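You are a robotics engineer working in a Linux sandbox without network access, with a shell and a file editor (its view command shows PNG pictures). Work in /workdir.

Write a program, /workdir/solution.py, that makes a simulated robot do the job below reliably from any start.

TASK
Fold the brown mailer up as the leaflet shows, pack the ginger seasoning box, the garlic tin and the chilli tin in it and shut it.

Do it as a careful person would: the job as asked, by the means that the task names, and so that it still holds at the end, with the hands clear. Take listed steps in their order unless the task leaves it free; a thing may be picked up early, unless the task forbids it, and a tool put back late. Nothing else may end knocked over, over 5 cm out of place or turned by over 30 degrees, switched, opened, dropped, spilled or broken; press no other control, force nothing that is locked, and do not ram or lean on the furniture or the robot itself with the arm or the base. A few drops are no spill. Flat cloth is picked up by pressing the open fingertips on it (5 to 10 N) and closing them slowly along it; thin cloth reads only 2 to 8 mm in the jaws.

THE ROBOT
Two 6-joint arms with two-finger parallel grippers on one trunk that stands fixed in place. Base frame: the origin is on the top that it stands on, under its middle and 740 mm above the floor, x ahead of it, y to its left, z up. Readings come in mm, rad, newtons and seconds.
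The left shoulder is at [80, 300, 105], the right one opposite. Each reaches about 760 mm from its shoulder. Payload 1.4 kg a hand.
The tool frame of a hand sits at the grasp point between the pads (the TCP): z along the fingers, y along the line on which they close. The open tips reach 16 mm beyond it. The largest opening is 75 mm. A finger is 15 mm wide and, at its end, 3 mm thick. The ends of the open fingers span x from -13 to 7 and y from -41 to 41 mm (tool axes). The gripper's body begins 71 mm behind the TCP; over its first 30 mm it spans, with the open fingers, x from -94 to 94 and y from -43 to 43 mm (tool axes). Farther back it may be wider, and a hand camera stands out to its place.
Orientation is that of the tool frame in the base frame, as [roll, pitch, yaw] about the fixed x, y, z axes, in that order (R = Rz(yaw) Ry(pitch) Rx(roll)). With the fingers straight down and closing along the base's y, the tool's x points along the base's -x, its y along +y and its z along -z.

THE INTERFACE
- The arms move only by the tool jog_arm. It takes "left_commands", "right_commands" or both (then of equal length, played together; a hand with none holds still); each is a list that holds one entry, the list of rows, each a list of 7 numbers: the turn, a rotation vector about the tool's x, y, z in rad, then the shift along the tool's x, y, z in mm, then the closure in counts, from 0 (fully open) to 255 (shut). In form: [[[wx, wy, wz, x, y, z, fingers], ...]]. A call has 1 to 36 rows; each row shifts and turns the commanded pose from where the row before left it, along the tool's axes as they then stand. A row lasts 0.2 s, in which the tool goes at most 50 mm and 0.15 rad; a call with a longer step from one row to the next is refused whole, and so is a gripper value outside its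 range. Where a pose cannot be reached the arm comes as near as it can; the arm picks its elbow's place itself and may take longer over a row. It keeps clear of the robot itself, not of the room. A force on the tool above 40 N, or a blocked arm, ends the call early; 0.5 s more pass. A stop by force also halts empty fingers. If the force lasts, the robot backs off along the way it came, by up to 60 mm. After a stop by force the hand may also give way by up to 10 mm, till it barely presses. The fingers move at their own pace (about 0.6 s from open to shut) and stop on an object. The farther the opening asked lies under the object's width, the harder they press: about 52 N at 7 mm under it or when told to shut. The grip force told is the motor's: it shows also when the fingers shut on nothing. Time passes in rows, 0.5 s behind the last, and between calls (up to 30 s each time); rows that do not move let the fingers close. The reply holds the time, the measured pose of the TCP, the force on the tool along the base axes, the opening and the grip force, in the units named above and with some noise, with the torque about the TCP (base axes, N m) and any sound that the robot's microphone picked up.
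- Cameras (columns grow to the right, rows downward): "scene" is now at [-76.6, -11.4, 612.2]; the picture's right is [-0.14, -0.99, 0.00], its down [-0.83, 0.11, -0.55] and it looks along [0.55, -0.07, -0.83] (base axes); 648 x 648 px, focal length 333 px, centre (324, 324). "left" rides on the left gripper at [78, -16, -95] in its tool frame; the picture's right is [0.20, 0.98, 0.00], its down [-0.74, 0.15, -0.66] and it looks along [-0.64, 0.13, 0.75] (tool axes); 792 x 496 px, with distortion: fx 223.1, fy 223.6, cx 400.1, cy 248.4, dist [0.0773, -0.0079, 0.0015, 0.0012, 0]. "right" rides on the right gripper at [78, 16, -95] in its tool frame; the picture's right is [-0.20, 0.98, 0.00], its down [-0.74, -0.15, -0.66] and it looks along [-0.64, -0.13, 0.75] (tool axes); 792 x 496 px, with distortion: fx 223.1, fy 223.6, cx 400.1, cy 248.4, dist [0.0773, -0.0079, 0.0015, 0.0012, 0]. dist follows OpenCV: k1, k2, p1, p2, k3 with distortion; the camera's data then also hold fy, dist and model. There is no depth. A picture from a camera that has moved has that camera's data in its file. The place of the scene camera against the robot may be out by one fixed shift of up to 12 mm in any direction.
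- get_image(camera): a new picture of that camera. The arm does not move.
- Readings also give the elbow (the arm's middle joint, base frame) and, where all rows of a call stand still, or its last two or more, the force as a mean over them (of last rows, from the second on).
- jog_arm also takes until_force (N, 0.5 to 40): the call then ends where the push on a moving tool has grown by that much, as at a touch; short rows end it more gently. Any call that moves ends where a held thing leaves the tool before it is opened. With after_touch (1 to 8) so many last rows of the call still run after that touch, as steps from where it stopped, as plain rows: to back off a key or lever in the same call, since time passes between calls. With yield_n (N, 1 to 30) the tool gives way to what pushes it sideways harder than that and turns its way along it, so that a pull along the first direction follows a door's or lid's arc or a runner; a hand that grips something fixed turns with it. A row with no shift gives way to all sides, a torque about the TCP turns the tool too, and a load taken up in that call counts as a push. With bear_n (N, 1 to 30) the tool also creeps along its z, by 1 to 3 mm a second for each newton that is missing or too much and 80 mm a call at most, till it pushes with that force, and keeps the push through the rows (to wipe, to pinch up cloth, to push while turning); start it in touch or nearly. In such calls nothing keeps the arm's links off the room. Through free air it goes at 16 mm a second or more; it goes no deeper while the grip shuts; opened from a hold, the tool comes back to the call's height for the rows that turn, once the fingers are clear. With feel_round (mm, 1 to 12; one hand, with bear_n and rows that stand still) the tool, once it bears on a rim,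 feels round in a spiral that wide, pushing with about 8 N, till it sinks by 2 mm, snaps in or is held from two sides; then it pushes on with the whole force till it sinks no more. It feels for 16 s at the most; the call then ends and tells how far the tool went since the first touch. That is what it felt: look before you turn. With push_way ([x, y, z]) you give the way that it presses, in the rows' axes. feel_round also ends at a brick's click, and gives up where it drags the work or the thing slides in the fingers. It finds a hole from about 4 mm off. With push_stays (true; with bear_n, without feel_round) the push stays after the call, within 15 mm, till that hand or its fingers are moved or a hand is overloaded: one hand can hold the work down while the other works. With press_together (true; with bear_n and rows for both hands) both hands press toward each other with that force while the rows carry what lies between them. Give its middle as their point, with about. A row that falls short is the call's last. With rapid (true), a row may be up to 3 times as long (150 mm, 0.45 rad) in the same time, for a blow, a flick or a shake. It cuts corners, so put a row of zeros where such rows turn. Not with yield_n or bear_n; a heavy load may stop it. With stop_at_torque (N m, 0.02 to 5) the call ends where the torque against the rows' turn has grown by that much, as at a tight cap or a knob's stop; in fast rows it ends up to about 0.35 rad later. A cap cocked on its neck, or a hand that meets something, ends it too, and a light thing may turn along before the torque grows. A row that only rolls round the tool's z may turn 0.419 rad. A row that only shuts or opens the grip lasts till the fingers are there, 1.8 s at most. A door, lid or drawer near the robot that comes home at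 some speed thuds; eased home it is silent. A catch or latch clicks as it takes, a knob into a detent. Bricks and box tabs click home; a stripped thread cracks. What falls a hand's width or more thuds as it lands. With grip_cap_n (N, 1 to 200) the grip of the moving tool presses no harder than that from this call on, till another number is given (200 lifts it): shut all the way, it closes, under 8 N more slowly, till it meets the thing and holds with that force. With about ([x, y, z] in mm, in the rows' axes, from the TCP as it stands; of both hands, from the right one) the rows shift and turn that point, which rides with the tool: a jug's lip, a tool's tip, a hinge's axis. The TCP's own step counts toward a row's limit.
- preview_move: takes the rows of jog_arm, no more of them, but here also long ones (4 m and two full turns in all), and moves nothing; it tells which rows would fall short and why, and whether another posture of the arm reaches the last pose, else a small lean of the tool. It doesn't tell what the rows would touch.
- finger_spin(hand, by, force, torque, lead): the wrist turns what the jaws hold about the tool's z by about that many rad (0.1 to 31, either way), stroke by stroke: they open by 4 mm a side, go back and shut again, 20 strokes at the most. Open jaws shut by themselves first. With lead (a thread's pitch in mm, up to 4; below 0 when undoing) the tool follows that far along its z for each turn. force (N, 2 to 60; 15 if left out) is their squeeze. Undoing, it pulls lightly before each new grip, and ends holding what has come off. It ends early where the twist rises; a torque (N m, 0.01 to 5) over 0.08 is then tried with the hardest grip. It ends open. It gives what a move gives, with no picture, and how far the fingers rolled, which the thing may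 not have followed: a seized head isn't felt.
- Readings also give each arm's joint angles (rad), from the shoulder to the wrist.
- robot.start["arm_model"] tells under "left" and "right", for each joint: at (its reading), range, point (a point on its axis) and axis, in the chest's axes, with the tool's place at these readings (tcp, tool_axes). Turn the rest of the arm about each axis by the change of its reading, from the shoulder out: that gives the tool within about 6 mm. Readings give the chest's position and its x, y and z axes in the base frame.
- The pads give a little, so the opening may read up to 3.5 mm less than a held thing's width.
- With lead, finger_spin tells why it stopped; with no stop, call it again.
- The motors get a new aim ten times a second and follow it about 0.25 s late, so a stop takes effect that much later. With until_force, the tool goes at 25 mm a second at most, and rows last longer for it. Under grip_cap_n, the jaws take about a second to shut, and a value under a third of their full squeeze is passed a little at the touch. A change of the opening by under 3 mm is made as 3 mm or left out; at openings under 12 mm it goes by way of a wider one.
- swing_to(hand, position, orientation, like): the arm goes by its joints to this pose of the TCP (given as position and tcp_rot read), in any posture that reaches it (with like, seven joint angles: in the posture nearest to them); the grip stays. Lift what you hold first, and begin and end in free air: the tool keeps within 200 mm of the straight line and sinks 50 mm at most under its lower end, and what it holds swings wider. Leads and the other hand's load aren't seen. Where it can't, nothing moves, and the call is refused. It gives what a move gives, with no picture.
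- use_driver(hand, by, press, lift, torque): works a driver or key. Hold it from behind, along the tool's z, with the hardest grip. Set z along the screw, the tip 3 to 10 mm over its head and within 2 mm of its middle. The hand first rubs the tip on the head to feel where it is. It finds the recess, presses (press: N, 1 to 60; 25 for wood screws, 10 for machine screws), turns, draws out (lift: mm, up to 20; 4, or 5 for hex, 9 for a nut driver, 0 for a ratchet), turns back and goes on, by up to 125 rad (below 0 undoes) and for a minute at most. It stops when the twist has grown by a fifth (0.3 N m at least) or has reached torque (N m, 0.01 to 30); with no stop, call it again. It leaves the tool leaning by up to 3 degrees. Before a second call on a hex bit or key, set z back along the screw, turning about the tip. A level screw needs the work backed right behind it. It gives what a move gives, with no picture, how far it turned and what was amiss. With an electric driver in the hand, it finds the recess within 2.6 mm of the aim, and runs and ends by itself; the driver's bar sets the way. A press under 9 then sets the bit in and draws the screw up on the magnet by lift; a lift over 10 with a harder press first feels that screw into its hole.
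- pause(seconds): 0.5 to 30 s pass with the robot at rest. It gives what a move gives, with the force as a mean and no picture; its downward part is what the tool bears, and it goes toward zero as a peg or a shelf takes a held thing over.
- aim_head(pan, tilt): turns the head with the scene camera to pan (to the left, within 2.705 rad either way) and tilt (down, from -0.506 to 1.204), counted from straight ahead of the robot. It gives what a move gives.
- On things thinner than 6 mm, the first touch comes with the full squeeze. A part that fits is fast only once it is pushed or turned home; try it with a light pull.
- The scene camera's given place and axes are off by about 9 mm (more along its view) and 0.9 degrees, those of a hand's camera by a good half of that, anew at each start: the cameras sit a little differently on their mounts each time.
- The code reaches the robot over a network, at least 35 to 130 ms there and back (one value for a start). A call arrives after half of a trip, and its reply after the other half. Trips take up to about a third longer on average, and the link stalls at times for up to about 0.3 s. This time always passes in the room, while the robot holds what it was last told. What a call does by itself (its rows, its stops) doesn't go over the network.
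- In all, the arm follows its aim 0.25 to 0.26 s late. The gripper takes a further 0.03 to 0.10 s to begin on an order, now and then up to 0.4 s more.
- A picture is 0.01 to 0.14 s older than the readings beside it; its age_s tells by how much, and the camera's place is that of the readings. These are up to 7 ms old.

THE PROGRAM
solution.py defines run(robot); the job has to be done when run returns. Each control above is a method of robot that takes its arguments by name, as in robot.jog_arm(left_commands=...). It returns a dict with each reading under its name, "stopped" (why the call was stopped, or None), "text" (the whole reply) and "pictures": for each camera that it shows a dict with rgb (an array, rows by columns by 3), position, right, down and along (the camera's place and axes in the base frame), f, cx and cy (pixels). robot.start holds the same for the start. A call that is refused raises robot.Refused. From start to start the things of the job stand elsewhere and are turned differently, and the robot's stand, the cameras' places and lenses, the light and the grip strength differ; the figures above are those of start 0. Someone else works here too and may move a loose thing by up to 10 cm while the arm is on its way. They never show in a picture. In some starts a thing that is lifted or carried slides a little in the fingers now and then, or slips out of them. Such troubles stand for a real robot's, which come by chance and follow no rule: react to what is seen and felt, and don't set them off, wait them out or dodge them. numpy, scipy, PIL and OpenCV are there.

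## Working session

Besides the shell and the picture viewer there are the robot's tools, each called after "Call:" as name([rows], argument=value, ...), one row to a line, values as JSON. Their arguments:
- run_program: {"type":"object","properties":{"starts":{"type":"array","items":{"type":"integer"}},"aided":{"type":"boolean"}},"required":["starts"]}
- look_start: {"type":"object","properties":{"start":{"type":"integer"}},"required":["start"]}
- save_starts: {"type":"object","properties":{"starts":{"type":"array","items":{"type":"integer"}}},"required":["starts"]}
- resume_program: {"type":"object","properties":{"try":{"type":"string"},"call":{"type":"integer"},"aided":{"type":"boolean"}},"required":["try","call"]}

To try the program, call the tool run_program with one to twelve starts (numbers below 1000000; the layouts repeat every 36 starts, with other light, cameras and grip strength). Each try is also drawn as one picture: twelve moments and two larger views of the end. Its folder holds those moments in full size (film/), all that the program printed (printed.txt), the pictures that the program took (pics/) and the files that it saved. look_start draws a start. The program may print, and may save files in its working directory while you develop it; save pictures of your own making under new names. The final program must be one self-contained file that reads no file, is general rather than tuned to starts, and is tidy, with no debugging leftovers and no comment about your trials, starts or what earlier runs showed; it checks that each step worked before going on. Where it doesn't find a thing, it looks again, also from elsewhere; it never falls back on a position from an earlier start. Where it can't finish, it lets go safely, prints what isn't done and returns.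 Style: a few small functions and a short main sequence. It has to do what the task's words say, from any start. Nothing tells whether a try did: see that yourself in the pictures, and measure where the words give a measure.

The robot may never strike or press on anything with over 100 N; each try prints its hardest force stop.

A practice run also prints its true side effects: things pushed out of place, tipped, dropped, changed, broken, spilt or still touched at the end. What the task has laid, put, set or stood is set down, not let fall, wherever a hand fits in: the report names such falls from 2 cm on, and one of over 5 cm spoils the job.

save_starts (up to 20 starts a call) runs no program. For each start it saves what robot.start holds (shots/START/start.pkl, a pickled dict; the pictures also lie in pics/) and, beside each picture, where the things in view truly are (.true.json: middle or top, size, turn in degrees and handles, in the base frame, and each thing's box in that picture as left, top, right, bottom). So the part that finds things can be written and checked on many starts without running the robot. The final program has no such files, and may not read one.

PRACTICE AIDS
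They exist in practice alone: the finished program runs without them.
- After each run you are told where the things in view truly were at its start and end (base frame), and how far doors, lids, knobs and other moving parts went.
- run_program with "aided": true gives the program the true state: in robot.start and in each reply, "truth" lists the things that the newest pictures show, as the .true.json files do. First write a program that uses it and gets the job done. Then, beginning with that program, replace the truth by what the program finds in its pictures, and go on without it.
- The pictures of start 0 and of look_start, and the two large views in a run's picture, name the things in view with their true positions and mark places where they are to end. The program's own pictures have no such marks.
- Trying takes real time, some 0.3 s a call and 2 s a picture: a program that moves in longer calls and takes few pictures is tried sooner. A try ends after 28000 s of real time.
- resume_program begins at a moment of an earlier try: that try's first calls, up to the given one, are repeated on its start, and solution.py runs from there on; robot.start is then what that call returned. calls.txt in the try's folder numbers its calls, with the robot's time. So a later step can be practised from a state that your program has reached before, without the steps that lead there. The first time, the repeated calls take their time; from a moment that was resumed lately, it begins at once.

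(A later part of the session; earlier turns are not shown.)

Call:
run_program(starts=[95,79,72,89,96,88,80,102,75,93,98,83], aided=true)

```text
start 95: the program ran to its end; ended at 585 s after 346 calls; force stops 1, the hardest at 40 N; side effects: kit box front is still touched; picture: runs/050_start95/film.png
truly, at the start (base frame, mm): brown mailer middle [229.0, 201.0, 2.0], turned 77.0 degrees; ginger seasoning box middle [222.0, 558.0, 17.0], turned 84.0 degrees; brown mailer inside top [225.0, 202.0, 3.0], turned 77.0 degrees; garlic tin middle [133.0, 567.0, 17.0], turned 84.0 degrees; chilli tin middle [43.0, 577.0, 17.0], turned 84.0 degrees; brown mailer right front ear middle [340.0, 298.0, 2.0], turned to -0.0 degrees (shut 90.0, open 0.0); brown mailer front wall middle [314.0, 181.0, 2.0], turned to -0.0 degrees (shut 90.0, open 0.0); brown mailer right outer wall middle [258.0, 327.0, 2.0], turned to -0.0 degrees (shut 90.0, open 0.0); brown mailer right wall top middle [266.0, 361.0, 2.0], turned to 0.0 degrees (shut 90.0, open 0.0); brown mailer right inner wall middle [273.0, 395.0, 2.0], turned to 0.0 degrees (shut 90.0, open 0.0); brown mailer right back ear middle [171.0, 337.0, 2.0], turned to 0.0 degrees (shut 90.0, open 0.0); brown mailer left front ear middle [286.0, 64.0, 2.0], turned to -0.0 degrees (shut 90.0, open 0.0); brown mailer back wall middle [143.0, 220.0, 2.0], turned to -0.0 degrees (shut 90.0, open 0.0); brown mailer left outer wall middle [200.0, 74.0, 2.0], turned to -0.0 degrees (shut 90.0, open 0.0); brown mailer right lid wing middle [83.0, 347.0, 2.0], turned to 0.0 degrees (shut 90.0, open 0.0); brown mailer left wall top middle [192.0, 40.0, 2.0], turned to 0.0 degrees (shut 90.0, open 0.0)
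truly, at the end (base frame, mm): brown mailer middle [270.0, 6.0, 2.0], turned -91.0 degrees; ginger seasoning box middle [222.0, 558.0, 17.0], turned 84.0 degrees; garlic tin middle [133.0, 567.0, 17.0], turned 84.0 degrees; chilli tin middle [43.0, 577.0, 17.0], turned 84.0 degrees; brown mailer front wall middle [213.0, 6.0, 33.0], turned to 88.2 degrees (shut 90.0, open 0.0); brown mailer right front ear middle [237.0, -88.0, 32.0], turned to 92.9 degrees (shut 90.0, open 0.0); brown mailer right back ear middle [303.0, -92.0, 33.0], turned to 85.0 degrees (shut 90.0, open 0.0); brown mailer back wall middle [329.0, 5.0, 33.0], turned to 86.1 degrees (shut 90.0, open 0.0); brown mailer right outer wall middle [269.0, -124.0, 2.0], turned to 0.1 degrees (shut 90.0, open 0.0); brown mailer left front ear middle [239.0, 103.0, 32.0], turned to 85.3 degrees (shut 90.0, open 0.0); brown mailer lid middle [337.0, 5.0, 119.0], turned to -3.0 degrees (shut 90.0, open 0.0); brown mailer left inner wall middle [271.0, 112.0, 64.0], turned to 79.4 degrees (shut 90.0, open 0.0); brown mailer right wall top middle [268.0, -159.0, 2.0], turned to -0.1 degrees (shut 90.0, open 0.0); brown mailer left back ear middle [305.0, 102.0, 33.0], turned to 85.2 degrees (shut 90.0, open 0.0); brown mailer left outer wall middle [271.0, 124.0, 26.0], turned to 51.8 degrees (shut 90.0, open 0.0); brown mailer right lid wing middle [337.0, -105.0, 119.0], turned to -0.9 degrees (shut 90.0, open 0.0)
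truly, parts that move: brown mailer right front ear turns from 90 (shut) to 0 (open) degrees: -0 at the start, -0 to 159.3 on the way, 92.9 at the end; brown mailer front wall turns from 90 (shut) to 0 (open) degrees: -0 at the start, -0 to 118 on the way, 88.2 at the end; brown mailer right outer wall turns from 90 (shut) to 0 (open) degrees: -0 at the start, -0.2 to 0.5 on the way, 0.1 at the end; brown mailer right wall top turns from 90 (shut) to 0 (open) degrees: 0 at the start, -0.9 to 0.6 on the way, -0.1 at the end; brown mailer right inner wall turns from 90 (shut) to 0 (open) degrees: 0 at the start, -0.1 to 49 on the way, 24.4 at the end; brown mailer right back ear turns from 90 (shut) to 0 (open) degrees: 0 at the start, -15.9 to 145.6 on the way, 85 at the end; brown mailer left front ear turns from 90 (shut) to 0 (open) degrees: -0 at the start, -0 to 146.2 on the way, 85.3 at the end; brown mailer back wall turns from 90 (shut) to 0 (open) degrees: -0 at the start, -0.2 to 149.7 on the way, 86.1 at the end
FAILED roll_sides 346 the left side wall does not stay

start 79: the program ran to its end; ended at 578 s after 357 calls; force stops 3, the hardest at 40 N; side effects: kit box front is still touched; picture: runs/050_start79/film.png
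truly, at the start (base frame, mm): brown mailer middle [241.0, 238.0, 2.0], turned 100.0 degrees; ginger seasoning box middle [335.0, 596.0, 17.0], turned 103.0 degrees; brown mailer inside top [237.0, 237.0, 3.0], turned 100.0 degrees; garlic tin middle [248.0, 576.0, 17.0], turned 103.0 degrees; chilli tin middle [160.0, 555.0, 17.0], turned 103.0 degrees; brown mailer front wall middle [328.0, 253.0, 2.0], turned to 0.0 degrees (shut 90.0, open 0.0); brown mailer right front ear middle [306.0, 371.0, 2.0], turned to -0.0 degrees (shut 90.0, open 0.0); brown mailer left front ear middle [348.0, 135.0, 2.0], turned to -0.0 degrees (shut 90.0, open 0.0); brown mailer right outer wall middle [219.0, 366.0, 2.0], turned to -0.0 degrees (shut 90.0, open 0.0); brown mailer right wall top middle [212.0, 400.0, 2.0], turned to 0.0 degrees (shut 90.0, open 0.0); brown mailer left outer wall middle [264.0, 110.0, 2.0], turned to -0.0 degrees (shut 90.0, open 0.0); brown mailer right inner wall middle [206.0, 434.0, 2.0], turned to 0.0 degrees (shut 90.0, open 0.0); brown mailer back wall middle [154.0, 222.0, 2.0], turned to -0.0 degrees (shut 90.0, open 0.0); brown mailer left wall top middle [270.0, 75.0, 2.0], turned to 0.0 degrees (shut 90.0, open 0.0); brown mailer left inner wall middle [276.0, 42.0, 2.0], turned to 0.0 degrees (shut 90.0, open 0.0); brown mailer left back ear middle [177.0, 104.0, 2.0], turned to 0.0 degrees (shut 90.0, open 0.0)
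truly, at the end (base frame, mm): brown mailer middle [279.0, 13.0, 2.0], turned -90.0 degrees; ginger seasoning box middle [335.0, 596.0, 17.0], turned 103.0 degrees; garlic tin middle [248.0, 576.0, 17.0], turned 103.0 degrees; chilli tin middle [160.0, 555.0, 17.0], turned 103.0 degrees; brown mailer front wall middle [222.0, 13.0, 33.0], turned to 88.9 degrees (shut 90.0, open 0.0); brown mailer right front ear middle [246.0, -81.0, 32.0], turned to 93.2 degrees (shut 90.0, open 0.0); brown mailer right back ear middle [311.0, -85.0, 33.0], turned to 84.4 degrees (shut 90.0, open 0.0); brown mailer back wall middle [337.0, 12.0, 33.0], turned to 86.7 degrees (shut 90.0, open 0.0); brown mailer right outer wall middle [278.0, -117.0, 2.0], turned to 0.1 degrees (shut 90.0, open 0.0); brown mailer left front ear middle [248.0, 110.0, 32.0], turned to 85.8 degrees (shut 90.0, open 0.0); brown mailer left inner wall middle [280.0, 120.0, 64.0], turned to 80.5 degrees (shut 90.0, open 0.0); brown mailer lid middle [354.0, 12.0, 117.0], turned to -12.2 degrees (shut 90.0, open 0.0); brown mailer right wall top middle [278.0, -152.0, 2.0], turned to 0.2 degrees (shut 90.0, open 0.0); brown mailer left back ear middle [313.0, 110.0, 33.0], turned to 84.1 degrees (shut 90.0, open 0.0); brown mailer left outer wall middle [280.0, 131.0, 26.0], turned to 51.6 degrees (shut 90.0, open 0.0); brown mailer right lid wing middle [353.0, -98.0, 118.0], turned to 0.3 degrees (shut 90.0, open 0.0)
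truly, parts that move: brown mailer front wall turns from 90 (shut) to 0 (open) degrees: 0 at the start, 0 to 122 on the way, 88.9 at the end; brown mailer right front ear turns from 90 (shut) to 0 (open) degrees: -0 at the start, -0 to 159.7 on the way, 93.2 at the end; brown mailer left front ear turns from 90 (shut) to 0 (open) degrees: -0 at the start, -0 to 145 on the way, 85.8 at the end; brown mailer right outer wall turns from 90 (shut) to 0 (open) degrees: -0 at the start, -0.3 to 0.8 on the way, 0.1 at the end; brown mailer right wall top turns from 90 (shut) to 0 (open) degrees: 0 at the start, -1.1 to 0.3 on the way, 0.2 at the end; brown mailer left outer wall turns from 90 (shut) to 0 (open) degrees: -0 at the start, -0.2 to 90.5 on the way, 51.6 at the end; brown mailer right inner wall turns from 90 (shut) to 0 (open) degrees: 0 at the start, -0.1 to 50.4 on the way, 25.2 at the end; brown mailer back wall turns from 90 (shut) to 0 (open) degrees: -0 at the start, -0.4 to 161 on the way, 86.7 at the end
FAILED roll_sides 357 the left side wall does not stay

start 72: the program ran to its end; ended at 550 s after 362 calls; force stops 1, the hardest at 40 N; side effects: kit board was pushed out of place; picture: runs/050_start72/film.png
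truly, at the start (base frame, mm): brown mailer middle [301.0, -265.0, 2.0], turned 104.0 degrees; ginger seasoning box middle [303.0, 116.0, 17.0], turned 104.0 degrees; brown mailer inside top [298.0, -266.0, 3.0], turned 104.0 degrees; garlic tin middle [216.0, 94.0, 17.0], turned 104.0 degrees; chilli tin middle [128.0, 72.0, 17.0], turned 104.0 degrees; brown mailer front wall middle [387.0, -243.0, 2.0], turned to 0.0 degrees (shut 90.0, open 0.0); brown mailer left front ear middle [415.0, -360.0, 2.0], turned to -0.0 degrees (shut 90.0, open 0.0); brown mailer left outer wall middle [333.0, -391.0, 2.0], turned to -0.0 degrees (shut 90.0, open 0.0); brown mailer left wall top middle [342.0, -425.0, 2.0], turned to 0.0 degrees (shut 90.0, open 0.0); brown mailer left inner wall middle [350.0, -458.0, 2.0], turned to 0.0 degrees (shut 90.0, open 0.0); brown mailer right front ear middle [356.0, -127.0, 2.0], turned to -0.0 degrees (shut 90.0, open 0.0); brown mailer back wall middle [216.0, -286.0, 2.0], turned to -0.0 degrees (shut 90.0, open 0.0); brown mailer left back ear middle [247.0, -402.0, 2.0], turned to 0.0 degrees (shut 90.0, open 0.0); brown mailer right outer wall middle [270.0, -139.0, 2.0], turned to -0.0 degrees (shut 90.0, open 0.0); brown mailer right wall top middle [261.0, -105.0, 2.0], turned to 0.0 degrees (shut 90.0, open 0.0); brown mailer right back ear middle [188.0, -169.0, 2.0], turned to 0.0 degrees (shut 90.0, open 0.0)
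truly, at the end (base frame, mm): brown mailer middle [210.0, -201.0, 2.0], turned -59.0 degrees; ginger seasoning box middle [391.0, 297.0, 17.0], turned 102.0 degrees; brown mailer inside top [213.0, -198.0, 3.0], turned -59.0 degrees; garlic tin middle [303.0, 279.0, 17.0], turned 102.0 degrees; chilli tin middle [215.0, 260.0, 17.0], turned 102.0 degrees; brown mailer back wall middle [261.0, -169.0, 33.0], turned to 83.0 degrees (shut 90.0, open 0.0); brown mailer left back ear middle [207.0, -64.0, 30.0], turned to -20.9 degrees (shut 90.0, open 0.0); brown mailer left outer wall middle [142.0, -89.0, 2.0], turned to 0.2 degrees (shut 90.0, open 0.0); brown mailer lid middle [278.0, -159.0, 117.0], turned to -9.1 degrees (shut 90.0, open 0.0); brown mailer front wall middle [142.0, -241.0, 24.0], turned to 45.0 degrees (shut 90.0, open 0.0); brown mailer left lid wing middle [223.0, -64.0, 116.0], turned to -6.6 degrees (shut 90.0, open 0.0); brown mailer left front ear middle [81.0, -138.0, 23.0], turned to -0.4 degrees (shut 90.0, open 0.0); brown mailer left wall top middle [124.0, -59.0, 2.0], turned to -0.8 degrees (shut 90.0, open 0.0); brown mailer left inner wall middle [107.0, -31.0, 9.0], turned to 15.1 degrees (shut 90.0, open 0.0); brown mailer right front ear middle [208.0, -315.0, 41.0], turned to 84.8 degrees (shut 90.0, open 0.0); white prep board middle [303.0, 279.0, 4.0], turned 102.0 degrees
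truly, parts that move: brown mailer front wall turns from 90 (shut) to 0 (open) degrees: 0 at the start, 0 to 107 on the way, 45 at the end; brown mailer left front ear turns from 90 (shut) to 0 (open) degrees: -0 at the start, -0.4 to -0 on the way, -0.4 at the end; brown mailer left outer wall turns from 90 (shut) to 0 (open) degrees: -0 at the start, -0.2 to 1.1 on the way, 0.2 at the end; brown mailer left wall top turns from 90 (shut) to 0 (open) degrees: 0 at the start, -1.2 to 0.5 on the way, -0.8 at the end; brown mailer left inner wall turns from 90 (shut) to 0 (open) degrees: 0 at the start, 0 to 38.6 on the way, 15.1 at the end; brown mailer right front ear turns from 90 (shut) to 0 (open) degrees: -0 at the start, -0 to 153.2 on the way, 84.8 at the end; brown mailer back wall turns from 90 (shut) to 0 (open) degrees: -0 at the start, -0.5 to 156.9 on the way, 83 at the end; brown mailer left back ear turns from 90 (shut) to 0 (open) degrees: 0 at the start, -58.4 to 0.1 on the way, -20.9 at the end
Trying the back ear- again: the left arm finds no way to reach the place
FAILED raise_walls 362 the back ear- will not fold

start 89: the program ran to its end; ended at 735 s after 449 calls; force stops 4, the hardest at 44 N; side effects: kit board was pushed out of place; kit box front is still touched; picture: runs/050_start89/film.png
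truly, at the start (base frame, mm): brown mailer middle [231.0, -241.0, 2.0], turned 123.0 degrees; ginger seasoning box middle [318.0, 42.0, 17.0], turned 84.0 degrees; brown mailer inside top [227.0, -243.0, 3.0], turned 123.0 degrees; garlic tin middle [229.0, 52.0, 17.0], turned 84.0 degrees; chilli tin middle [139.0, 62.0, 17.0], turned 84.0 degrees; brown mailer left front ear middle [369.0, -294.0, 2.0], turned to -0.0 degrees (shut 90.0, open 0.0); brown mailer left outer wall middle [302.0, -350.0, 2.0], turned to -0.0 degrees (shut 90.0, open 0.0); brown mailer left wall top middle [321.0, -379.0, 2.0], turned to 0.0 degrees (shut 90.0, open 0.0); brown mailer left inner wall middle [339.0, -408.0, 2.0], turned to 0.0 degrees (shut 90.0, open 0.0); brown mailer front wall middle [304.0, -193.0, 2.0], turned to 0.0 degrees (shut 90.0, open 0.0); brown mailer left back ear middle [224.0, -389.0, 2.0], turned to 0.0 degrees (shut 90.0, open 0.0); brown mailer back wall middle [157.0, -289.0, 2.0], turned to -0.0 degrees (shut 90.0, open 0.0); brown mailer right front ear middle [238.0, -93.0, 2.0], turned to -0.0 degrees (shut 90.0, open 0.0); brown mailer left lid wing middle [144.0, -429.0, 2.0], turned to 0.0 degrees (shut 90.0, open 0.0); brown mailer right outer wall middle [160.0, -132.0, 2.0], turned to -0.0 degrees (shut 90.0, open 0.0); white prep board middle [229.0, 52.0, 4.0], turned 84.0 degrees
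truly, at the end (base frame, mm): brown mailer middle [280.0, -43.0, 2.0], turned -90.0 degrees; ginger seasoning box middle [402.0, 258.0, 17.0], turned 85.0 degrees; brown mailer inside top [284.0, -43.0, 4.0], turned -90.0 degrees; garlic tin middle [313.0, 265.0, 17.0], turned 85.0 degrees; chilli tin middle [223.0, 273.0, 17.0], turned 85.0 degrees; brown mailer left wall top middle [278.0, 53.0, 66.0], turned to 89.6 degrees (shut 90.0, open 0.0); brown mailer front wall middle [223.0, -43.0, 33.0], turned to 89.4 degrees (shut 90.0, open 0.0); brown mailer left inner wall middle [279.0, 49.0, 35.0], turned to 89.8 degrees (shut 90.0, open 0.0); brown mailer left outer wall middle [279.0, 56.0, 34.0], turned to 89.6 degrees (shut 90.0, open 0.0); brown mailer left back ear middle [311.0, 53.0, 34.0], turned to 89.5 degrees (shut 90.0, open 0.0); brown mailer back wall middle [337.0, -42.0, 35.0], turned to 88.6 degrees (shut 90.0, open 0.0); brown mailer left lid wing middle [348.0, 68.0, 121.0], turned to -1.5 degrees (shut 90.0, open 0.0); brown mailer lid middle [348.0, -42.0, 120.0], turned to -10.9 degrees (shut 90.0, open 0.0); brown mailer right front ear middle [249.0, -138.0, 32.0], turned to 88.8 degrees (shut 90.0, open 0.0); brown mailer right wall top middle [280.0, -180.0, 56.0], turned to 37.7 degrees (shut 90.0, open 0.0); brown mailer right inner wall middle [280.0, -149.0, 64.0], turned to 80.2 degrees (shut 90.0, open 0.0)
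truly, parts that move: brown mailer left front ear turns from 90 (shut) to 0 (open) degrees: -0 at the start, -0 to 152.8 on the way, 89.5 at the end; brown mailer left outer wall turns from 90 (shut) to 0 (open) degrees: -0 at the start, -0.2 to 90.2 on the way, 89.6 at the end; brown mailer left wall top turns from 90 (shut) to 0 (open) degrees: 0 at the start, -1.1 to 95.6 on the way, 89.6 at the end; brown mailer left inner wall turns from 90 (shut) to 0 (open) degrees: 0 at the start, -0.1 to 108.7 on the way, 89.8 at the end; brown mailer front wall turns from 90 (shut) to 0 (open) degrees: 0 at the start, 0 to 122.7 on the way, 89.4 at the end; brown mailer left back ear turns from 90 (shut) to 0 (open) degrees: 0 at the start, -70.4 to 140.3 on the way, 89.5 at the end; brown mailer back wall turns from 90 (shut) to 0 (open) degrees: -0 at the start, -1.3 to 157.8 on the way, 88.6 at the end; brown mailer right front ear turns from 90 (shut) to 0 (open) degrees: -0 at the start, -0 to 155 on the way, 88.8 at the end
FAILED roll_sides 449 the right side wall does not stay

start 96: the program ran to its end; ended at 835 s after 570 calls; force stops 1, the hardest at 40 N; side effects: kit board was pushed out of place; kit box front is still touched; picture: runs/050_start96/film.png
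truly, at the start (base frame, mm): brown mailer middle [273.0, -168.0, 2.0], turned 65.0 degrees; ginger seasoning box middle [240.0, 275.0, 17.0], turned 172.0 degrees; brown mailer inside top [269.0, -167.0, 3.0], turned 65.0 degrees; garlic tin middle [227.0, 186.0, 17.0], turned 172.0 degrees; chilli tin middle [214.0, 97.0, 17.0], turned 172.0 degrees; brown mailer left front ear middle [302.0, -313.0, 2.0], turned to -0.0 degrees (shut 90.0, open 0.0); brown mailer front wall middle [353.0, -205.0, 2.0], turned to 0.0 degrees (shut 90.0, open 0.0); brown mailer left outer wall middle [219.0, -286.0, 2.0], turned to -0.0 degrees (shut 90.0, open 0.0); white prep board middle [227.0, 186.0, 4.0], turned 172.0 degrees; brown mailer left wall top middle [204.0, -318.0, 2.0], turned to 0.0 degrees (shut 90.0, open 0.0); brown mailer right front ear middle [402.0, -95.0, 2.0], turned to -0.0 degrees (shut 90.0, open 0.0); brown mailer left inner wall middle [190.0, -349.0, 2.0], turned to 0.0 degrees (shut 90.0, open 0.0); brown mailer right outer wall middle [327.0, -50.0, 2.0], turned to -0.0 degrees (shut 90.0, open 0.0); brown mailer left back ear middle [144.0, -241.0, 2.0], turned to 0.0 degrees (shut 90.0, open 0.0); brown mailer back wall middle [193.0, -131.0, 2.0], turned to -0.0 degrees (shut 90.0, open 0.0); brown mailer right inner wall middle [356.0, 13.0, 2.0], turned to 0.0 degrees (shut 90.0, open 0.0)
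truly, at the end (base frame, mm): brown mailer middle [276.0, -129.0, 2.0], turned -90.0 degrees; ginger seasoning box middle [331.0, 426.0, 17.0], turned 173.0 degrees; brown mailer inside top [280.0, -129.0, 3.0], turned -90.0 degrees; garlic tin middle [319.0, 337.0, 17.0], turned 172.0 degrees; chilli tin middle [307.0, 247.0, 17.0], turned 172.0 degrees; brown mailer right front ear middle [245.0, -225.0, 32.0], turned to 88.1 degrees (shut 90.0, open 0.0); brown mailer front wall middle [219.0, -129.0, 33.0], turned to 88.4 degrees (shut 90.0, open 0.0); brown mailer right back ear middle [310.0, -226.0, 33.0], turned to 83.8 degrees (shut 90.0, open 0.0); brown mailer right outer wall middle [277.0, -259.0, 2.0], turned to 0.1 degrees (shut 90.0, open 0.0); brown mailer right wall top middle [278.0, -294.0, 2.0], turned to -0.0 degrees (shut 90.0, open 0.0); brown mailer back wall middle [334.0, -128.0, 33.0], turned to 87.6 degrees (shut 90.0, open 0.0); brown mailer right inner wall middle [278.0, -325.0, 14.0], turned to 24.3 degrees (shut 90.0, open 0.0); brown mailer right lid wing middle [350.0, -238.0, 118.0], turned to 0.1 degrees (shut 90.0, open 0.0); brown mailer lid middle [349.0, -128.0, 118.0], turned to -11.5 degrees (shut 90.0, open 0.0); brown mailer left front ear middle [244.0, -34.0, 32.0], turned to 89.0 degrees (shut 90.0, open 0.0); brown mailer left inner wall middle [276.0, -21.0, 64.0], turned to 81.6 degrees (shut 90.0, open 0.0)
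truly, parts that move: brown mailer left front ear turns from 90 (shut) to 0 (open) degrees: -0 at the start, -0 to 152.9 on the way, 89 at the end; brown mailer front wall turns from 90 (shut) to 0 (open) degrees: 0 at the start, 0 to 106.4 on the way, 88.4 at the end; brown mailer left outer wall turns from 90 (shut) to 0 (open) degrees: -0 at the start, -0.2 to 90.5 on the way, 51.8 at the end; brown mailer left wall top turns from 90 (shut) to 0 (open) degrees: 0 at the start, -1.1 to 64.4 on the way, 35.6 at the end; brown mailer right front ear turns from 90 (shut) to 0 (open) degrees: -0 at the start, -0 to 151.7 on the way, 88.1 at the end; brown mailer left inner wall turns from 90 (shut) to 0 (open) degrees: 0 at the start, 0 to 135.7 on the way, 81.6 at the end; brown mailer right outer wall turns from 90 (shut) to 0 (open) degrees: -0 at the start, -0.2 to 0.3 on the way, 0.1 at the end; brown mailer left back ear turns from 90 (shut) to 0 (open) degrees: 0 at the start, -74.9 to 139.5 on the way, 84.8 at the end
FAILED roll_sides 570 the left side wall does not stay

start 88: the program ran to its end; ended at 697 s after 416 calls; force stops 0; side effects: kit board was pushed out of place; kit box front is still touched; picture: runs/050_start88/film.png
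truly, at the start (base frame, mm): brown mailer middle [214.0, -196.0, 2.0], turned 117.0 degrees; ginger seasoning box middle [216.0, 158.0, 17.0], turned 92.0 degrees; brown mailer inside top [210.0, -198.0, 3.0], turned 117.0 degrees; garlic tin middle [126.0, 155.0, 17.0], turned 92.0 degrees; chilli tin middle [36.0, 152.0, 17.0], turned 92.0 degrees; brown mailer left front ear middle [345.0, -265.0, 2.0], turned to -0.0 degrees (shut 90.0, open 0.0); brown mailer left wall top middle [288.0, -344.0, 2.0], turned to 0.0 degrees (shut 90.0, open 0.0); brown mailer left inner wall middle [303.0, -374.0, 2.0], turned to 0.0 degrees (shut 90.0, open 0.0); brown mailer left outer wall middle [272.0, -312.0, 2.0], turned to -0.0 degrees (shut 90.0, open 0.0); brown mailer front wall middle [292.0, -157.0, 2.0], turned to 0.0 degrees (shut 90.0, open 0.0); brown mailer left back ear middle [190.0, -342.0, 2.0], turned to 0.0 degrees (shut 90.0, open 0.0); brown mailer back wall middle [135.0, -236.0, 2.0], turned to -0.0 degrees (shut 90.0, open 0.0); brown mailer right front ear middle [237.0, -50.0, 2.0], turned to -0.0 degrees (shut 90.0, open 0.0); white prep board middle [126.0, 155.0, 4.0], turned 92.0 degrees; brown mailer right outer wall middle [155.0, -80.0, 2.0], turned to -0.0 degrees (shut 90.0, open 0.0); brown mailer lid middle [58.0, -274.0, 2.0], turned to -0.0 degrees (shut 90.0, open 0.0)
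truly, at the end (base frame, mm): brown mailer middle [266.0, -34.0, 2.0], turned -89.0 degrees; ginger seasoning box middle [360.0, 261.0, 17.0], turned 91.0 degrees; brown mailer inside top [270.0, -34.0, 3.0], turned -89.0 degrees; garlic tin middle [270.0, 259.0, 17.0], turned 91.0 degrees; chilli tin middle [180.0, 258.0, 17.0], turned 91.0 degrees; brown mailer front wall middle [209.0, -35.0, 33.0], turned to 89.5 degrees (shut 90.0, open 0.0); brown mailer left wall top middle [264.0, 61.0, 65.0], turned to 89.8 degrees (shut 90.0, open 0.0); brown mailer left inner wall middle [264.0, 58.0, 34.0], turned to 89.5 degrees (shut 90.0, open 0.0); brown mailer left outer wall middle [264.0, 65.0, 33.0], turned to 89.6 degrees (shut 90.0, open 0.0); brown mailer left back ear middle [296.0, 62.0, 33.0], turned to 89.5 degrees (shut 90.0, open 0.0); brown mailer back wall middle [323.0, -33.0, 34.0], turned to 88.6 degrees (shut 90.0, open 0.0); brown mailer left lid wing middle [333.0, 77.0, 119.0], turned to -6.2 degrees (shut 90.0, open 0.0); brown mailer lid middle [332.0, -33.0, 119.0], turned to -7.9 degrees (shut 90.0, open 0.0); brown mailer right front ear middle [236.0, -130.0, 32.0], turned to 89.3 degrees (shut 90.0, open 0.0); brown mailer right wall top middle [268.0, -171.0, 55.0], turned to 37.3 degrees (shut 90.0, open 0.0); brown mailer right inner wall middle [267.0, -141.0, 64.0], turned to 80.1 degrees (shut 90.0, open 0.0)
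truly, parts that move: brown mailer left front ear turns from 90 (shut) to 0 (open) degrees: -0 at the start, -0 to 154.3 on the way, 89.5 at the end; brown mailer left wall top turns from 90 (shut) to 0 (open) degrees: 0 at the start, -1.1 to 98.3 on the way, 89.8 at the end; brown mailer left inner wall turns from 90 (shut) to 0 (open) degrees: 0 at the start, -0.1 to 110.2 on the way, 89.5 at the end; brown mailer left outer wall turns from 90 (shut) to 0 (open) degrees: -0 at the start, -0.2 to 90.4 on the way, 89.6 at the end; brown mailer front wall turns from 90 (shut) to 0 (open) degrees: 0 at the start, 0 to 106.4 on the way, 89.5 at the end; brown mailer left back ear turns from 90 (shut) to 0 (open) degrees: 0 at the start, -53.8 to 142.7 on the way, 89.5 at the end; brown mailer back wall turns from 90 (shut) to 0 (open) degrees: -0 at the start, -0.3 to 155.4 on the way, 88.6 at the end; brown mailer right front ear turns from 90 (shut) to 0 (open) degrees: -0 at the start, -0 to 153.6 on the way, 89.3 at the end
FAILED roll_sides 416 the right side wall does not stay

start 80: the program ran to its end; ended at 589 s after 359 calls; force stops 0; side effects: kit board was pushed out of place; kit box front is still touched; picture: runs/050_start80/film.png
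truly, at the start (base frame, mm): brown mailer middle [246.0, -188.0, 2.0], turned 83.0 degrees; ginger seasoning box middle [253.0, 326.0, 17.0], turned -174.0 degrees; brown mailer inside top [242.0, -187.0, 3.0], turned 83.0 degrees; garlic tin middle [263.0, 237.0, 17.0], turned -174.0 degrees; chilli tin middle [273.0, 147.0, 17.0], turned -174.0 degrees; brown mailer left front ear middle [318.0, -317.0, 2.0], turned to -0.0 degrees (shut 90.0, open 0.0); brown mailer front wall middle [333.0, -198.0, 2.0], turned to 0.0 degrees (shut 90.0, open 0.0); white prep board middle [263.0, 237.0, 4.0], turned -174.0 degrees; brown mailer left outer wall middle [231.0, -317.0, 2.0], turned to -0.0 degrees (shut 90.0, open 0.0); brown mailer left wall top middle [226.0, -352.0, 2.0], turned to 0.0 degrees (shut 90.0, open 0.0); brown mailer left inner wall middle [222.0, -386.0, 2.0], turned to 0.0 degrees (shut 90.0, open 0.0); brown mailer right front ear middle [346.0, -79.0, 2.0], turned to -0.0 degrees (shut 90.0, open 0.0); brown mailer left back ear middle [146.0, -297.0, 2.0], turned to 0.0 degrees (shut 90.0, open 0.0); brown mailer back wall middle [158.0, -178.0, 2.0], turned to -0.0 degrees (shut 90.0, open 0.0); brown mailer right outer wall middle [261.0, -59.0, 2.0], turned to -0.0 degrees (shut 90.0, open 0.0); brown mailer right wall top middle [265.0, -24.0, 2.0], turned to 0.0 degrees (shut 90.0, open 0.0)
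truly, at the end (base frame, mm): brown mailer middle [265.0, -227.0, 5.0], turned -157.0 degrees; brown mailer inside top [266.0, -231.0, 6.0], turned -157.0 degrees; garlic tin middle [315.0, 330.0, 17.0], turned -171.0 degrees; chilli tin middle [329.0, 241.0, 17.0], turned -171.0 degrees; brown mailer front wall middle [231.0, -150.0, 15.0], turned to 28.3 degrees (shut 90.0, open 0.0); brown mailer right front ear middle [148.0, -198.0, 37.0], turned to 89.1 degrees (shut 90.0, open 0.0); brown mailer left front ear middle [342.0, -103.0, 14.0], turned to -0.2 degrees (shut 90.0, open 0.0); brown mailer right outer wall middle [146.0, -279.0, 5.0], turned to 0.2 degrees (shut 90.0, open 0.0); brown mailer right back ear middle [190.0, -301.0, 42.0], turned to 83.3 degrees (shut 90.0, open 0.0); brown mailer back wall middle [290.0, -284.0, 39.0], turned to 76.5 degrees (shut 90.0, open 0.0); brown mailer right wall top middle [114.0, -293.0, 5.0], turned to 0.1 degrees (shut 90.0, open 0.0); brown mailer left outer wall middle [384.0, -176.0, 5.0], turned to 0.0 degrees (shut 90.0, open 0.0); brown mailer left wall top middle [416.0, -162.0, 5.0], turned to -0.9 degrees (shut 90.0, open 0.0); brown mailer left inner wall middle [446.0, -148.0, 13.0], turned to 15.7 degrees (shut 90.0, open 0.0); brown mailer right inner wall middle [84.0, -305.0, 17.0], turned to 22.8 degrees (shut 90.0, open 0.0); brown mailer left lid wing middle [401.0, -264.0, 121.0], turned to -6.9 degrees (shut 90.0, open 0.0)
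truly, parts that move: brown mailer left front ear turns from 90 (shut) to 0 (open) degrees: -0 at the start, -0.2 to 0.4 on the way, -0.2 at the end; brown mailer front wall turns from 90 (shut) to 0 (open) degrees: 0 at the start, 0 to 106.7 on the way, 28.3 at the end; brown mailer left outer wall turns from 90 (shut) to 0 (open) degrees: -0 at the start, -0.2 to 1.2 on the way, 0 at the end; brown mailer left wall top turns from 90 (shut) to 0 (open) degrees: 0 at the start, -1.1 to 0.1 on the way, -0.9 at the end; brown mailer left inner wall turns from 90 (shut) to 0 (open) degrees: 0 at the start, 0 to 39.6 on the way, 15.7 at the end; brown mailer right front ear turns from 90 (shut) to 0 (open) degrees: -0 at the start, -0 to 155.3 on the way, 89.1 at the end; brown mailer left back ear turns from 90 (shut) to 0 (open) degrees: 0 at the start, -42.8 to 0.5 on the way, -19.3 at the end; brown mailer back wall turns from 90 (shut) to 0 (open) degrees: -0 at the start, -0.4 to 152 on the way, 76.5 at the end
FAILED raise_walls 359 the left arm finds no way to reach the place

start 102: the program ran to its end; ended at 597 s after 379 calls; force stops 2, the hardest at 40 N; side effects: kit board was pushed out of place; kit box front is still touched; picture: runs/050_start102/film.png
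truly, at the start (base frame, mm): brown mailer middle [214.0, -154.0, 2.0], turned 103.0 degrees; ginger seasoning box middle [304.0, 374.0, 17.0], turned 174.0 degrees; brown mailer inside top [210.0, -155.0, 3.0], turned 103.0 degrees; garlic tin middle [294.0, 284.0, 17.0], turned 174.0 degrees; chilli tin middle [285.0, 195.0, 17.0], turned 174.0 degrees; brown mailer left front ear middle [325.0, -251.0, 2.0], turned to -0.0 degrees (shut 90.0, open 0.0); white prep board middle [294.0, 284.0, 4.0], turned 174.0 degrees; brown mailer left wall top middle [251.0, -315.0, 2.0], turned to 0.0 degrees (shut 90.0, open 0.0); brown mailer left inner wall middle [259.0, -348.0, 2.0], turned to 0.0 degrees (shut 90.0, open 0.0); brown mailer left outer wall middle [243.0, -281.0, 2.0], turned to -0.0 degrees (shut 90.0, open 0.0); brown mailer front wall middle [299.0, -134.0, 2.0], turned to 0.0 degrees (shut 90.0, open 0.0); brown mailer left back ear middle [156.0, -290.0, 2.0], turned to 0.0 degrees (shut 90.0, open 0.0); brown mailer back wall middle [128.0, -174.0, 2.0], turned to -0.0 degrees (shut 90.0, open 0.0); brown mailer right front ear middle [271.0, -18.0, 2.0], turned to -0.0 degrees (shut 90.0, open 0.0); brown mailer left lid wing middle [68.0, -301.0, 2.0], turned to 0.0 degrees (shut 90.0, open 0.0); brown mailer right outer wall middle [185.0, -27.0, 2.0], turned to -0.0 degrees (shut 90.0, open 0.0)
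truly, at the end (base frame, mm): brown mailer middle [276.0, -131.0, 2.0], turned -91.0 degrees; ginger seasoning box middle [326.0, 420.0, 17.0], turned 175.0 degrees; brown mailer inside top [280.0, -131.0, 3.0], turned -91.0 degrees; garlic tin middle [317.0, 330.0, 17.0], turned 175.0 degrees; chilli tin middle [310.0, 241.0, 17.0], turned 175.0 degrees; brown mailer right front ear middle [243.0, -222.0, 32.0], turned to 98.6 degrees (shut 90.0, open 0.0); brown mailer front wall middle [219.0, -130.0, 33.0], turned to 89.0 degrees (shut 90.0, open 0.0); brown mailer right back ear middle [309.0, -231.0, 33.0], turned to 79.5 degrees (shut 90.0, open 0.0); brown mailer right outer wall middle [274.0, -261.0, 2.0], turned to 0.2 degrees (shut 90.0, open 0.0); brown mailer right wall top middle [274.0, -296.0, 2.0], turned to -0.2 degrees (shut 90.0, open 0.0); brown mailer back wall middle [335.0, -132.0, 33.0], turned to 86.5 degrees (shut 90.0, open 0.0); brown mailer right inner wall middle [273.0, -328.0, 14.0], turned to 23.8 degrees (shut 90.0, open 0.0); brown mailer right lid wing middle [346.0, -243.0, 119.0], turned to 0.0 degrees (shut 90.0, open 0.0); brown mailer lid middle [348.0, -132.0, 118.0], turned to -7.8 degrees (shut 90.0, open 0.0); brown mailer left front ear middle [246.0, -36.0, 32.0], turned to 89.3 degrees (shut 90.0, open 0.0); brown mailer left inner wall middle [278.0, -24.0, 64.0], turned to 81.3 degrees (shut 90.0, open 0.0)
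truly, parts that move: brown mailer left front ear turns from 90 (shut) to 0 (open) degrees: -0 at the start, -0 to 152.6 on the way, 89.3 at the end; brown mailer left wall top turns from 90 (shut) to 0 (open) degrees: 0 at the start, -1.1 to 65.1 on the way, 35.9 at the end; brown mailer left inner wall turns from 90 (shut) to 0 (open) degrees: 0 at the start, -0.1 to 135.8 on the way, 81.3 at the end; brown mailer left outer wall turns from 90 (shut) to 0 (open) degrees: -0 at the start, -0.2 to 90.5 on the way, 51.9 at the end; brown mailer front wall turns from 90 (shut) to 0 (open) degrees: 0 at the start, 0 to 113.2 on the way, 89 at the end; brown mailer left back ear turns from 90 (shut) to 0 (open) degrees: 0 at the start, -53.6 to 142.9 on the way, 84 at the end; brown mailer back wall turns from 90 (shut) to 0 (open) degrees: -0 at the start, -0.3 to 155.1 on the way, 86.5 at the end; brown mailer right front ear turns from 90 (shut) to 0 (open) degrees: -0 at the start, -0 to 168.2 on the way, 98.6 at the end
FAILED roll_sides 379 the left side wall does not stay

start 75: the program ran to its end; ended at 549 s after 344 calls; force stops 1, the hardest at 40 N; side effects: kit box front is still touched; picture: runs/050_start75/film.png
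truly, at the start (base frame, mm): brown mailer middle [241.0, 168.0, 2.0], turned 107.0 degrees; ginger seasoning box middle [1.0, 601.0, 17.0], turned -100.0 degrees; brown mailer inside top [237.0, 167.0, 3.0], turned 107.0 degrees; garlic tin middle [89.0, 585.0, 17.0], turned -100.0 degrees; chilli tin middle [178.0, 569.0, 17.0], turned -100.0 degrees; brown mailer right front ear middle [290.0, 308.0, 2.0], turned to -0.0 degrees (shut 90.0, open 0.0); brown mailer front wall middle [325.0, 193.0, 2.0], turned to 0.0 degrees (shut 90.0, open 0.0); brown mailer right outer wall middle [204.0, 293.0, 2.0], turned to -0.0 degrees (shut 90.0, open 0.0); brown mailer right wall top middle [194.0, 326.0, 2.0], turned to 0.0 degrees (shut 90.0, open 0.0); brown mailer left front ear middle [359.0, 78.0, 2.0], turned to -0.0 degrees (shut 90.0, open 0.0); brown mailer right inner wall middle [184.0, 359.0, 2.0], turned to 0.0 degrees (shut 90.0, open 0.0); brown mailer right back ear middle [124.0, 258.0, 2.0], turned to 0.0 degrees (shut 90.0, open 0.0); brown mailer left outer wall middle [278.0, 43.0, 2.0], turned to -0.0 degrees (shut 90.0, open 0.0); brown mailer back wall middle [157.0, 143.0, 2.0], turned to -0.0 degrees (shut 90.0, open 0.0); brown mailer left inner wall middle [298.0, -23.0, 2.0], turned to 0.0 degrees (shut 90.0, open 0.0); brown mailer left wall top middle [288.0, 10.0, 2.0], turned to 0.0 degrees (shut 90.0, open 0.0)
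truly, at the end (base frame, mm): brown mailer middle [275.0, -15.0, 2.0], turned -90.0 degrees; ginger seasoning box middle [1.0, 601.0, 17.0], turned -100.0 degrees; brown mailer inside top [279.0, -15.0, 3.0], turned -90.0 degrees; garlic tin middle [89.0, 585.0, 17.0], turned -100.0 degrees; chilli tin middle [178.0, 569.0, 17.0], turned -100.0 degrees; brown mailer right front ear middle [243.0, -110.0, 32.0], turned to 88.2 degrees (shut 90.0, open 0.0); brown mailer front wall middle [219.0, -14.0, 33.0], turned to 89.4 degrees (shut 90.0, open 0.0); brown mailer right back ear middle [307.0, -113.0, 32.0], turned to 81.9 degrees (shut 90.0, open 0.0); brown mailer right outer wall middle [275.0, -145.0, 2.0], turned to 0.1 degrees (shut 90.0, open 0.0); brown mailer right wall top middle [275.0, -179.0, 2.0], turned to -0.1 degrees (shut 90.0, open 0.0); brown mailer back wall middle [332.0, -15.0, 33.0], turned to 90.1 degrees (shut 90.0, open 0.0); brown mailer right inner wall middle [275.0, -211.0, 14.0], turned to 24.3 degrees (shut 90.0, open 0.0); brown mailer right lid wing middle [343.0, -125.0, 119.0], turned to 0.4 degrees (shut 90.0, open 0.0); brown mailer lid middle [343.0, -15.0, 118.0], turned to -12.2 degrees (shut 90.0, open 0.0); brown mailer left front ear middle [244.0, 81.0, 32.0], turned to 88.7 degrees (shut 90.0, open 0.0); brown mailer left wall top middle [276.0, 123.0, 55.0], turned to 35.7 degrees (shut 90.0, open 0.0)
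truly, parts that move: brown mailer right front ear turns from 90 (shut) to 0 (open) degrees: -0 at the start, -0.1 to 150.9 on the way, 88.2 at the end; brown mailer front wall turns from 90 (shut) to 0 (open) degrees: 0 at the start, 0 to 124.3 on the way, 89.4 at the end; brown mailer right outer wall turns from 90 (shut) to 0 (open) degrees: -0 at the start, -0.2 to 0.8 on the way, 0.1 at the end; brown mailer right wall top turns from 90 (shut) to 0 (open) degrees: 0 at the start, -0.7 to 0.6 on the way, -0.1 at the end; brown mailer left front ear turns from 90 (shut) to 0 (open) degrees: -0 at the start, -0 to 151.8 on the way, 88.7 at the end; brown mailer right inner wall turns from 90 (shut) to 0 (open) degrees: 0 at the start, -0.1 to 49.2 on the way, 24.3 at the end; brown mailer right back ear turns from 90 (shut) to 0 (open) degrees: 0 at the start, -39.2 to 140.7 on the way, 81.9 at the end; brown mailer left outer wall turns from 90 (shut) to 0 (open) degrees: -0 at the start, -0.2 to 90.5 on the way, 51.9 at the end
FAILED roll_sides 344 the left side wall does not stay

start 93: the program ran to its end; ended at 553 s after 351 calls; force stops 1, the hardest at 40 N; side effects: kit box front is still touched; picture: runs/050_start93/film.png
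truly, at the start (base frame, mm): brown mailer middle [212.0, 38.0, 2.0], turned 127.0 degrees; ginger seasoning box middle [291.0, 302.0, 17.0], turned 28.0 degrees; brown mailer inside top [209.0, 35.0, 3.0], turned 127.0 degrees; garlic tin middle [249.0, 382.0, 17.0], turned 28.0 degrees; chilli tin middle [207.0, 462.0, 17.0], turned 28.0 degrees; white prep board middle [249.0, 382.0, 4.0], turned 28.0 degrees; brown mailer left inner wall middle [332.0, -122.0, 2.0], turned to 0.0 degrees (shut 90.0, open 0.0); brown mailer right front ear middle [209.0, 186.0, 2.0], turned to -0.0 degrees (shut 90.0, open 0.0); brown mailer left wall top middle [311.0, -94.0, 2.0], turned to 0.0 degrees (shut 90.0, open 0.0); brown mailer front wall middle [282.0, 90.0, 2.0], turned to 0.0 degrees (shut 90.0, open 0.0); brown mailer left outer wall middle [290.0, -66.0, 2.0], turned to -0.0 degrees (shut 90.0, open 0.0); brown mailer left back ear middle [215.0, -110.0, 2.0], turned to 0.0 degrees (shut 90.0, open 0.0); brown mailer left front ear middle [354.0, -6.0, 2.0], turned to -0.0 degrees (shut 90.0, open 0.0); brown mailer left lid wing middle [139.0, -156.0, 2.0], turned to 0.0 degrees (shut 90.0, open 0.0); brown mailer right outer wall middle [134.0, 141.0, 2.0], turned to -0.0 degrees (shut 90.0, open 0.0); brown mailer right wall top middle [113.0, 169.0, 2.0], turned to 0.0 degrees (shut 90.0, open 0.0)
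truly, at the end (base frame, mm): brown mailer middle [278.0, -96.0, 2.0], turned -90.0 degrees; ginger seasoning box middle [291.0, 302.0, 17.0], turned 28.0 degrees; brown mailer inside top [282.0, -96.0, 3.0], turned -90.0 degrees; garlic tin middle [249.0, 382.0, 17.0], turned 28.0 degrees; chilli tin middle [207.0, 462.0, 17.0], turned 28.0 degrees; brown mailer right front ear middle [245.0, -192.0, 33.0], turned to 87.9 degrees (shut 90.0, open 0.0); brown mailer front wall middle [220.0, -96.0, 33.0], turned to 88.0 degrees (shut 90.0, open 0.0); brown mailer right back ear middle [310.0, -195.0, 32.0], turned to 82.2 degrees (shut 90.0, open 0.0); brown mailer right outer wall middle [278.0, -226.0, 2.0], turned to 0.2 degrees (shut 90.0, open 0.0); brown mailer right wall top middle [278.0, -261.0, 2.0], turned to -0.1 degrees (shut 90.0, open 0.0); brown mailer back wall middle [335.0, -96.0, 33.0], turned to 89.0 degrees (shut 90.0, open 0.0); brown mailer right lid wing middle [346.0, -207.0, 119.0], turned to 0.1 degrees (shut 90.0, open 0.0); brown mailer right inner wall middle [278.0, -293.0, 15.0], turned to 24.0 degrees (shut 90.0, open 0.0); brown mailer lid middle [346.0, -96.0, 118.0], turned to -10.3 degrees (shut 90.0, open 0.0); brown mailer left front ear middle [245.0, -1.0, 33.0], turned to 88.5 degrees (shut 90.0, open 0.0); brown mailer left inner wall middle [278.0, 10.0, 63.0], turned to 80.0 degrees (shut 90.0, open 0.0)
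truly, parts that move: brown mailer left inner wall turns from 90 (shut) to 0 (open) degrees: 0 at the start, -0.1 to 136.9 on the way, 80 at the end; brown mailer right front ear turns from 90 (shut) to 0 (open) degrees: -0 at the start, -0 to 150.9 on the way, 87.9 at the end; brown mailer left wall top turns from 90 (shut) to 0 (open) degrees: 0 at the start, -0.9 to 71.1 on the way, 37.8 at the end; brown mailer front wall turns from 90 (shut) to 0 (open) degrees: 0 at the start, 0 to 107.2 on the way, 88 at the end; brown mailer left outer wall turns from 90 (shut) to 0 (open) degrees: -0 at the start, -0.1 to 90.5 on the way, 51.8 at the end; brown mailer left back ear turns from 90 (shut) to 0 (open) degrees: 0 at the start, -71.1 to 144.7 on the way, 85.9 at the end; brown mailer left front ear turns from 90 (shut) to 0 (open) degrees: -0 at the start, -0 to 152.9 on the way, 88.5 at the end; brown mailer left lid wing turns from 90 (shut) to 0 (open) degrees: 0 at the start, -21.4 to 2.7 on the way, -5.5 at the end
FAILED roll_sides 351 the left side wall does not stay

start 98: the program ran to its end; ended at 565 s after 345 calls; force stops 2, the hardest at 40 N; side effects: kit box front is still touched; picture: runs/050_start98/film.png
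truly, at the start (base frame, mm): brown mailer middle [220.0, 141.0, 2.0], turned 81.0 degrees; ginger seasoning box middle [246.0, 512.0, 17.0], turned 36.0 degrees; brown mailer inside top [216.0, 142.0, 3.0], turned 81.0 degrees; garlic tin middle [193.0, 584.0, 17.0], turned 36.0 degrees; chilli tin middle [139.0, 657.0, 17.0], turned 36.0 degrees; brown mailer right front ear middle [324.0, 247.0, 2.0], turned to -0.0 degrees (shut 90.0, open 0.0); brown mailer right wall top middle [246.0, 304.0, 2.0], turned to 0.0 degrees (shut 90.0, open 0.0); brown mailer right inner wall middle [251.0, 338.0, 2.0], turned to 0.0 degrees (shut 90.0, open 0.0); brown mailer right outer wall middle [240.0, 270.0, 2.0], turned to -0.0 degrees (shut 90.0, open 0.0); brown mailer front wall middle [307.0, 128.0, 2.0], turned to 0.0 degrees (shut 90.0, open 0.0); brown mailer right back ear middle [153.0, 273.0, 2.0], turned to 0.0 degrees (shut 90.0, open 0.0); brown mailer back wall middle [133.0, 155.0, 2.0], turned to -0.0 degrees (shut 90.0, open 0.0); brown mailer left front ear middle [288.0, 10.0, 2.0], turned to -0.0 degrees (shut 90.0, open 0.0); brown mailer left inner wall middle [190.0, -55.0, 2.0], turned to 0.0 degrees (shut 90.0, open 0.0); brown mailer right lid wing middle [65.0, 277.0, 2.0], turned to 0.0 degrees (shut 90.0, open 0.0); brown mailer left wall top middle [195.0, -22.0, 2.0], turned to 0.0 degrees (shut 90.0, open 0.0)
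truly, at the end (base frame, mm): brown mailer middle [281.0, -16.0, 2.0], turned -90.0 degrees; ginger seasoning box middle [246.0, 512.0, 17.0], turned 36.0 degrees; brown mailer inside top [285.0, -16.0, 3.0], turned -90.0 degrees; garlic tin middle [193.0, 584.0, 17.0], turned 36.0 degrees; chilli tin middle [139.0, 657.0, 17.0], turned 36.0 degrees; brown mailer right front ear middle [248.0, -111.0, 32.0], turned to 90.4 degrees (shut 90.0, open 0.0); brown mailer front wall middle [223.0, -16.0, 33.0], turned to 88.6 degrees (shut 90.0, open 0.0); brown mailer right back ear middle [312.0, -113.0, 32.0], turned to 87.4 degrees (shut 90.0, open 0.0); brown mailer right outer wall middle [280.0, -146.0, 2.0], turned to 0.1 degrees (shut 90.0, open 0.0); brown mailer right wall top middle [279.0, -181.0, 2.0], turned to -0.2 degrees (shut 90.0, open 0.0); brown mailer back wall middle [337.0, -17.0, 33.0], turned to 89.7 degrees (shut 90.0, open 0.0); brown mailer right inner wall middle [279.0, -213.0, 14.0], turned to 24.2 degrees (shut 90.0, open 0.0); brown mailer right lid wing middle [349.0, -127.0, 119.0], turned to 0.2 degrees (shut 90.0, open 0.0); brown mailer lid middle [349.0, -17.0, 118.0], turned to -12.3 degrees (shut 90.0, open 0.0); brown mailer left front ear middle [249.0, 79.0, 32.0], turned to 89.3 degrees (shut 90.0, open 0.0); brown mailer left inner wall middle [281.0, 90.0, 63.0], turned to 80.3 degrees (shut 90.0, open 0.0)
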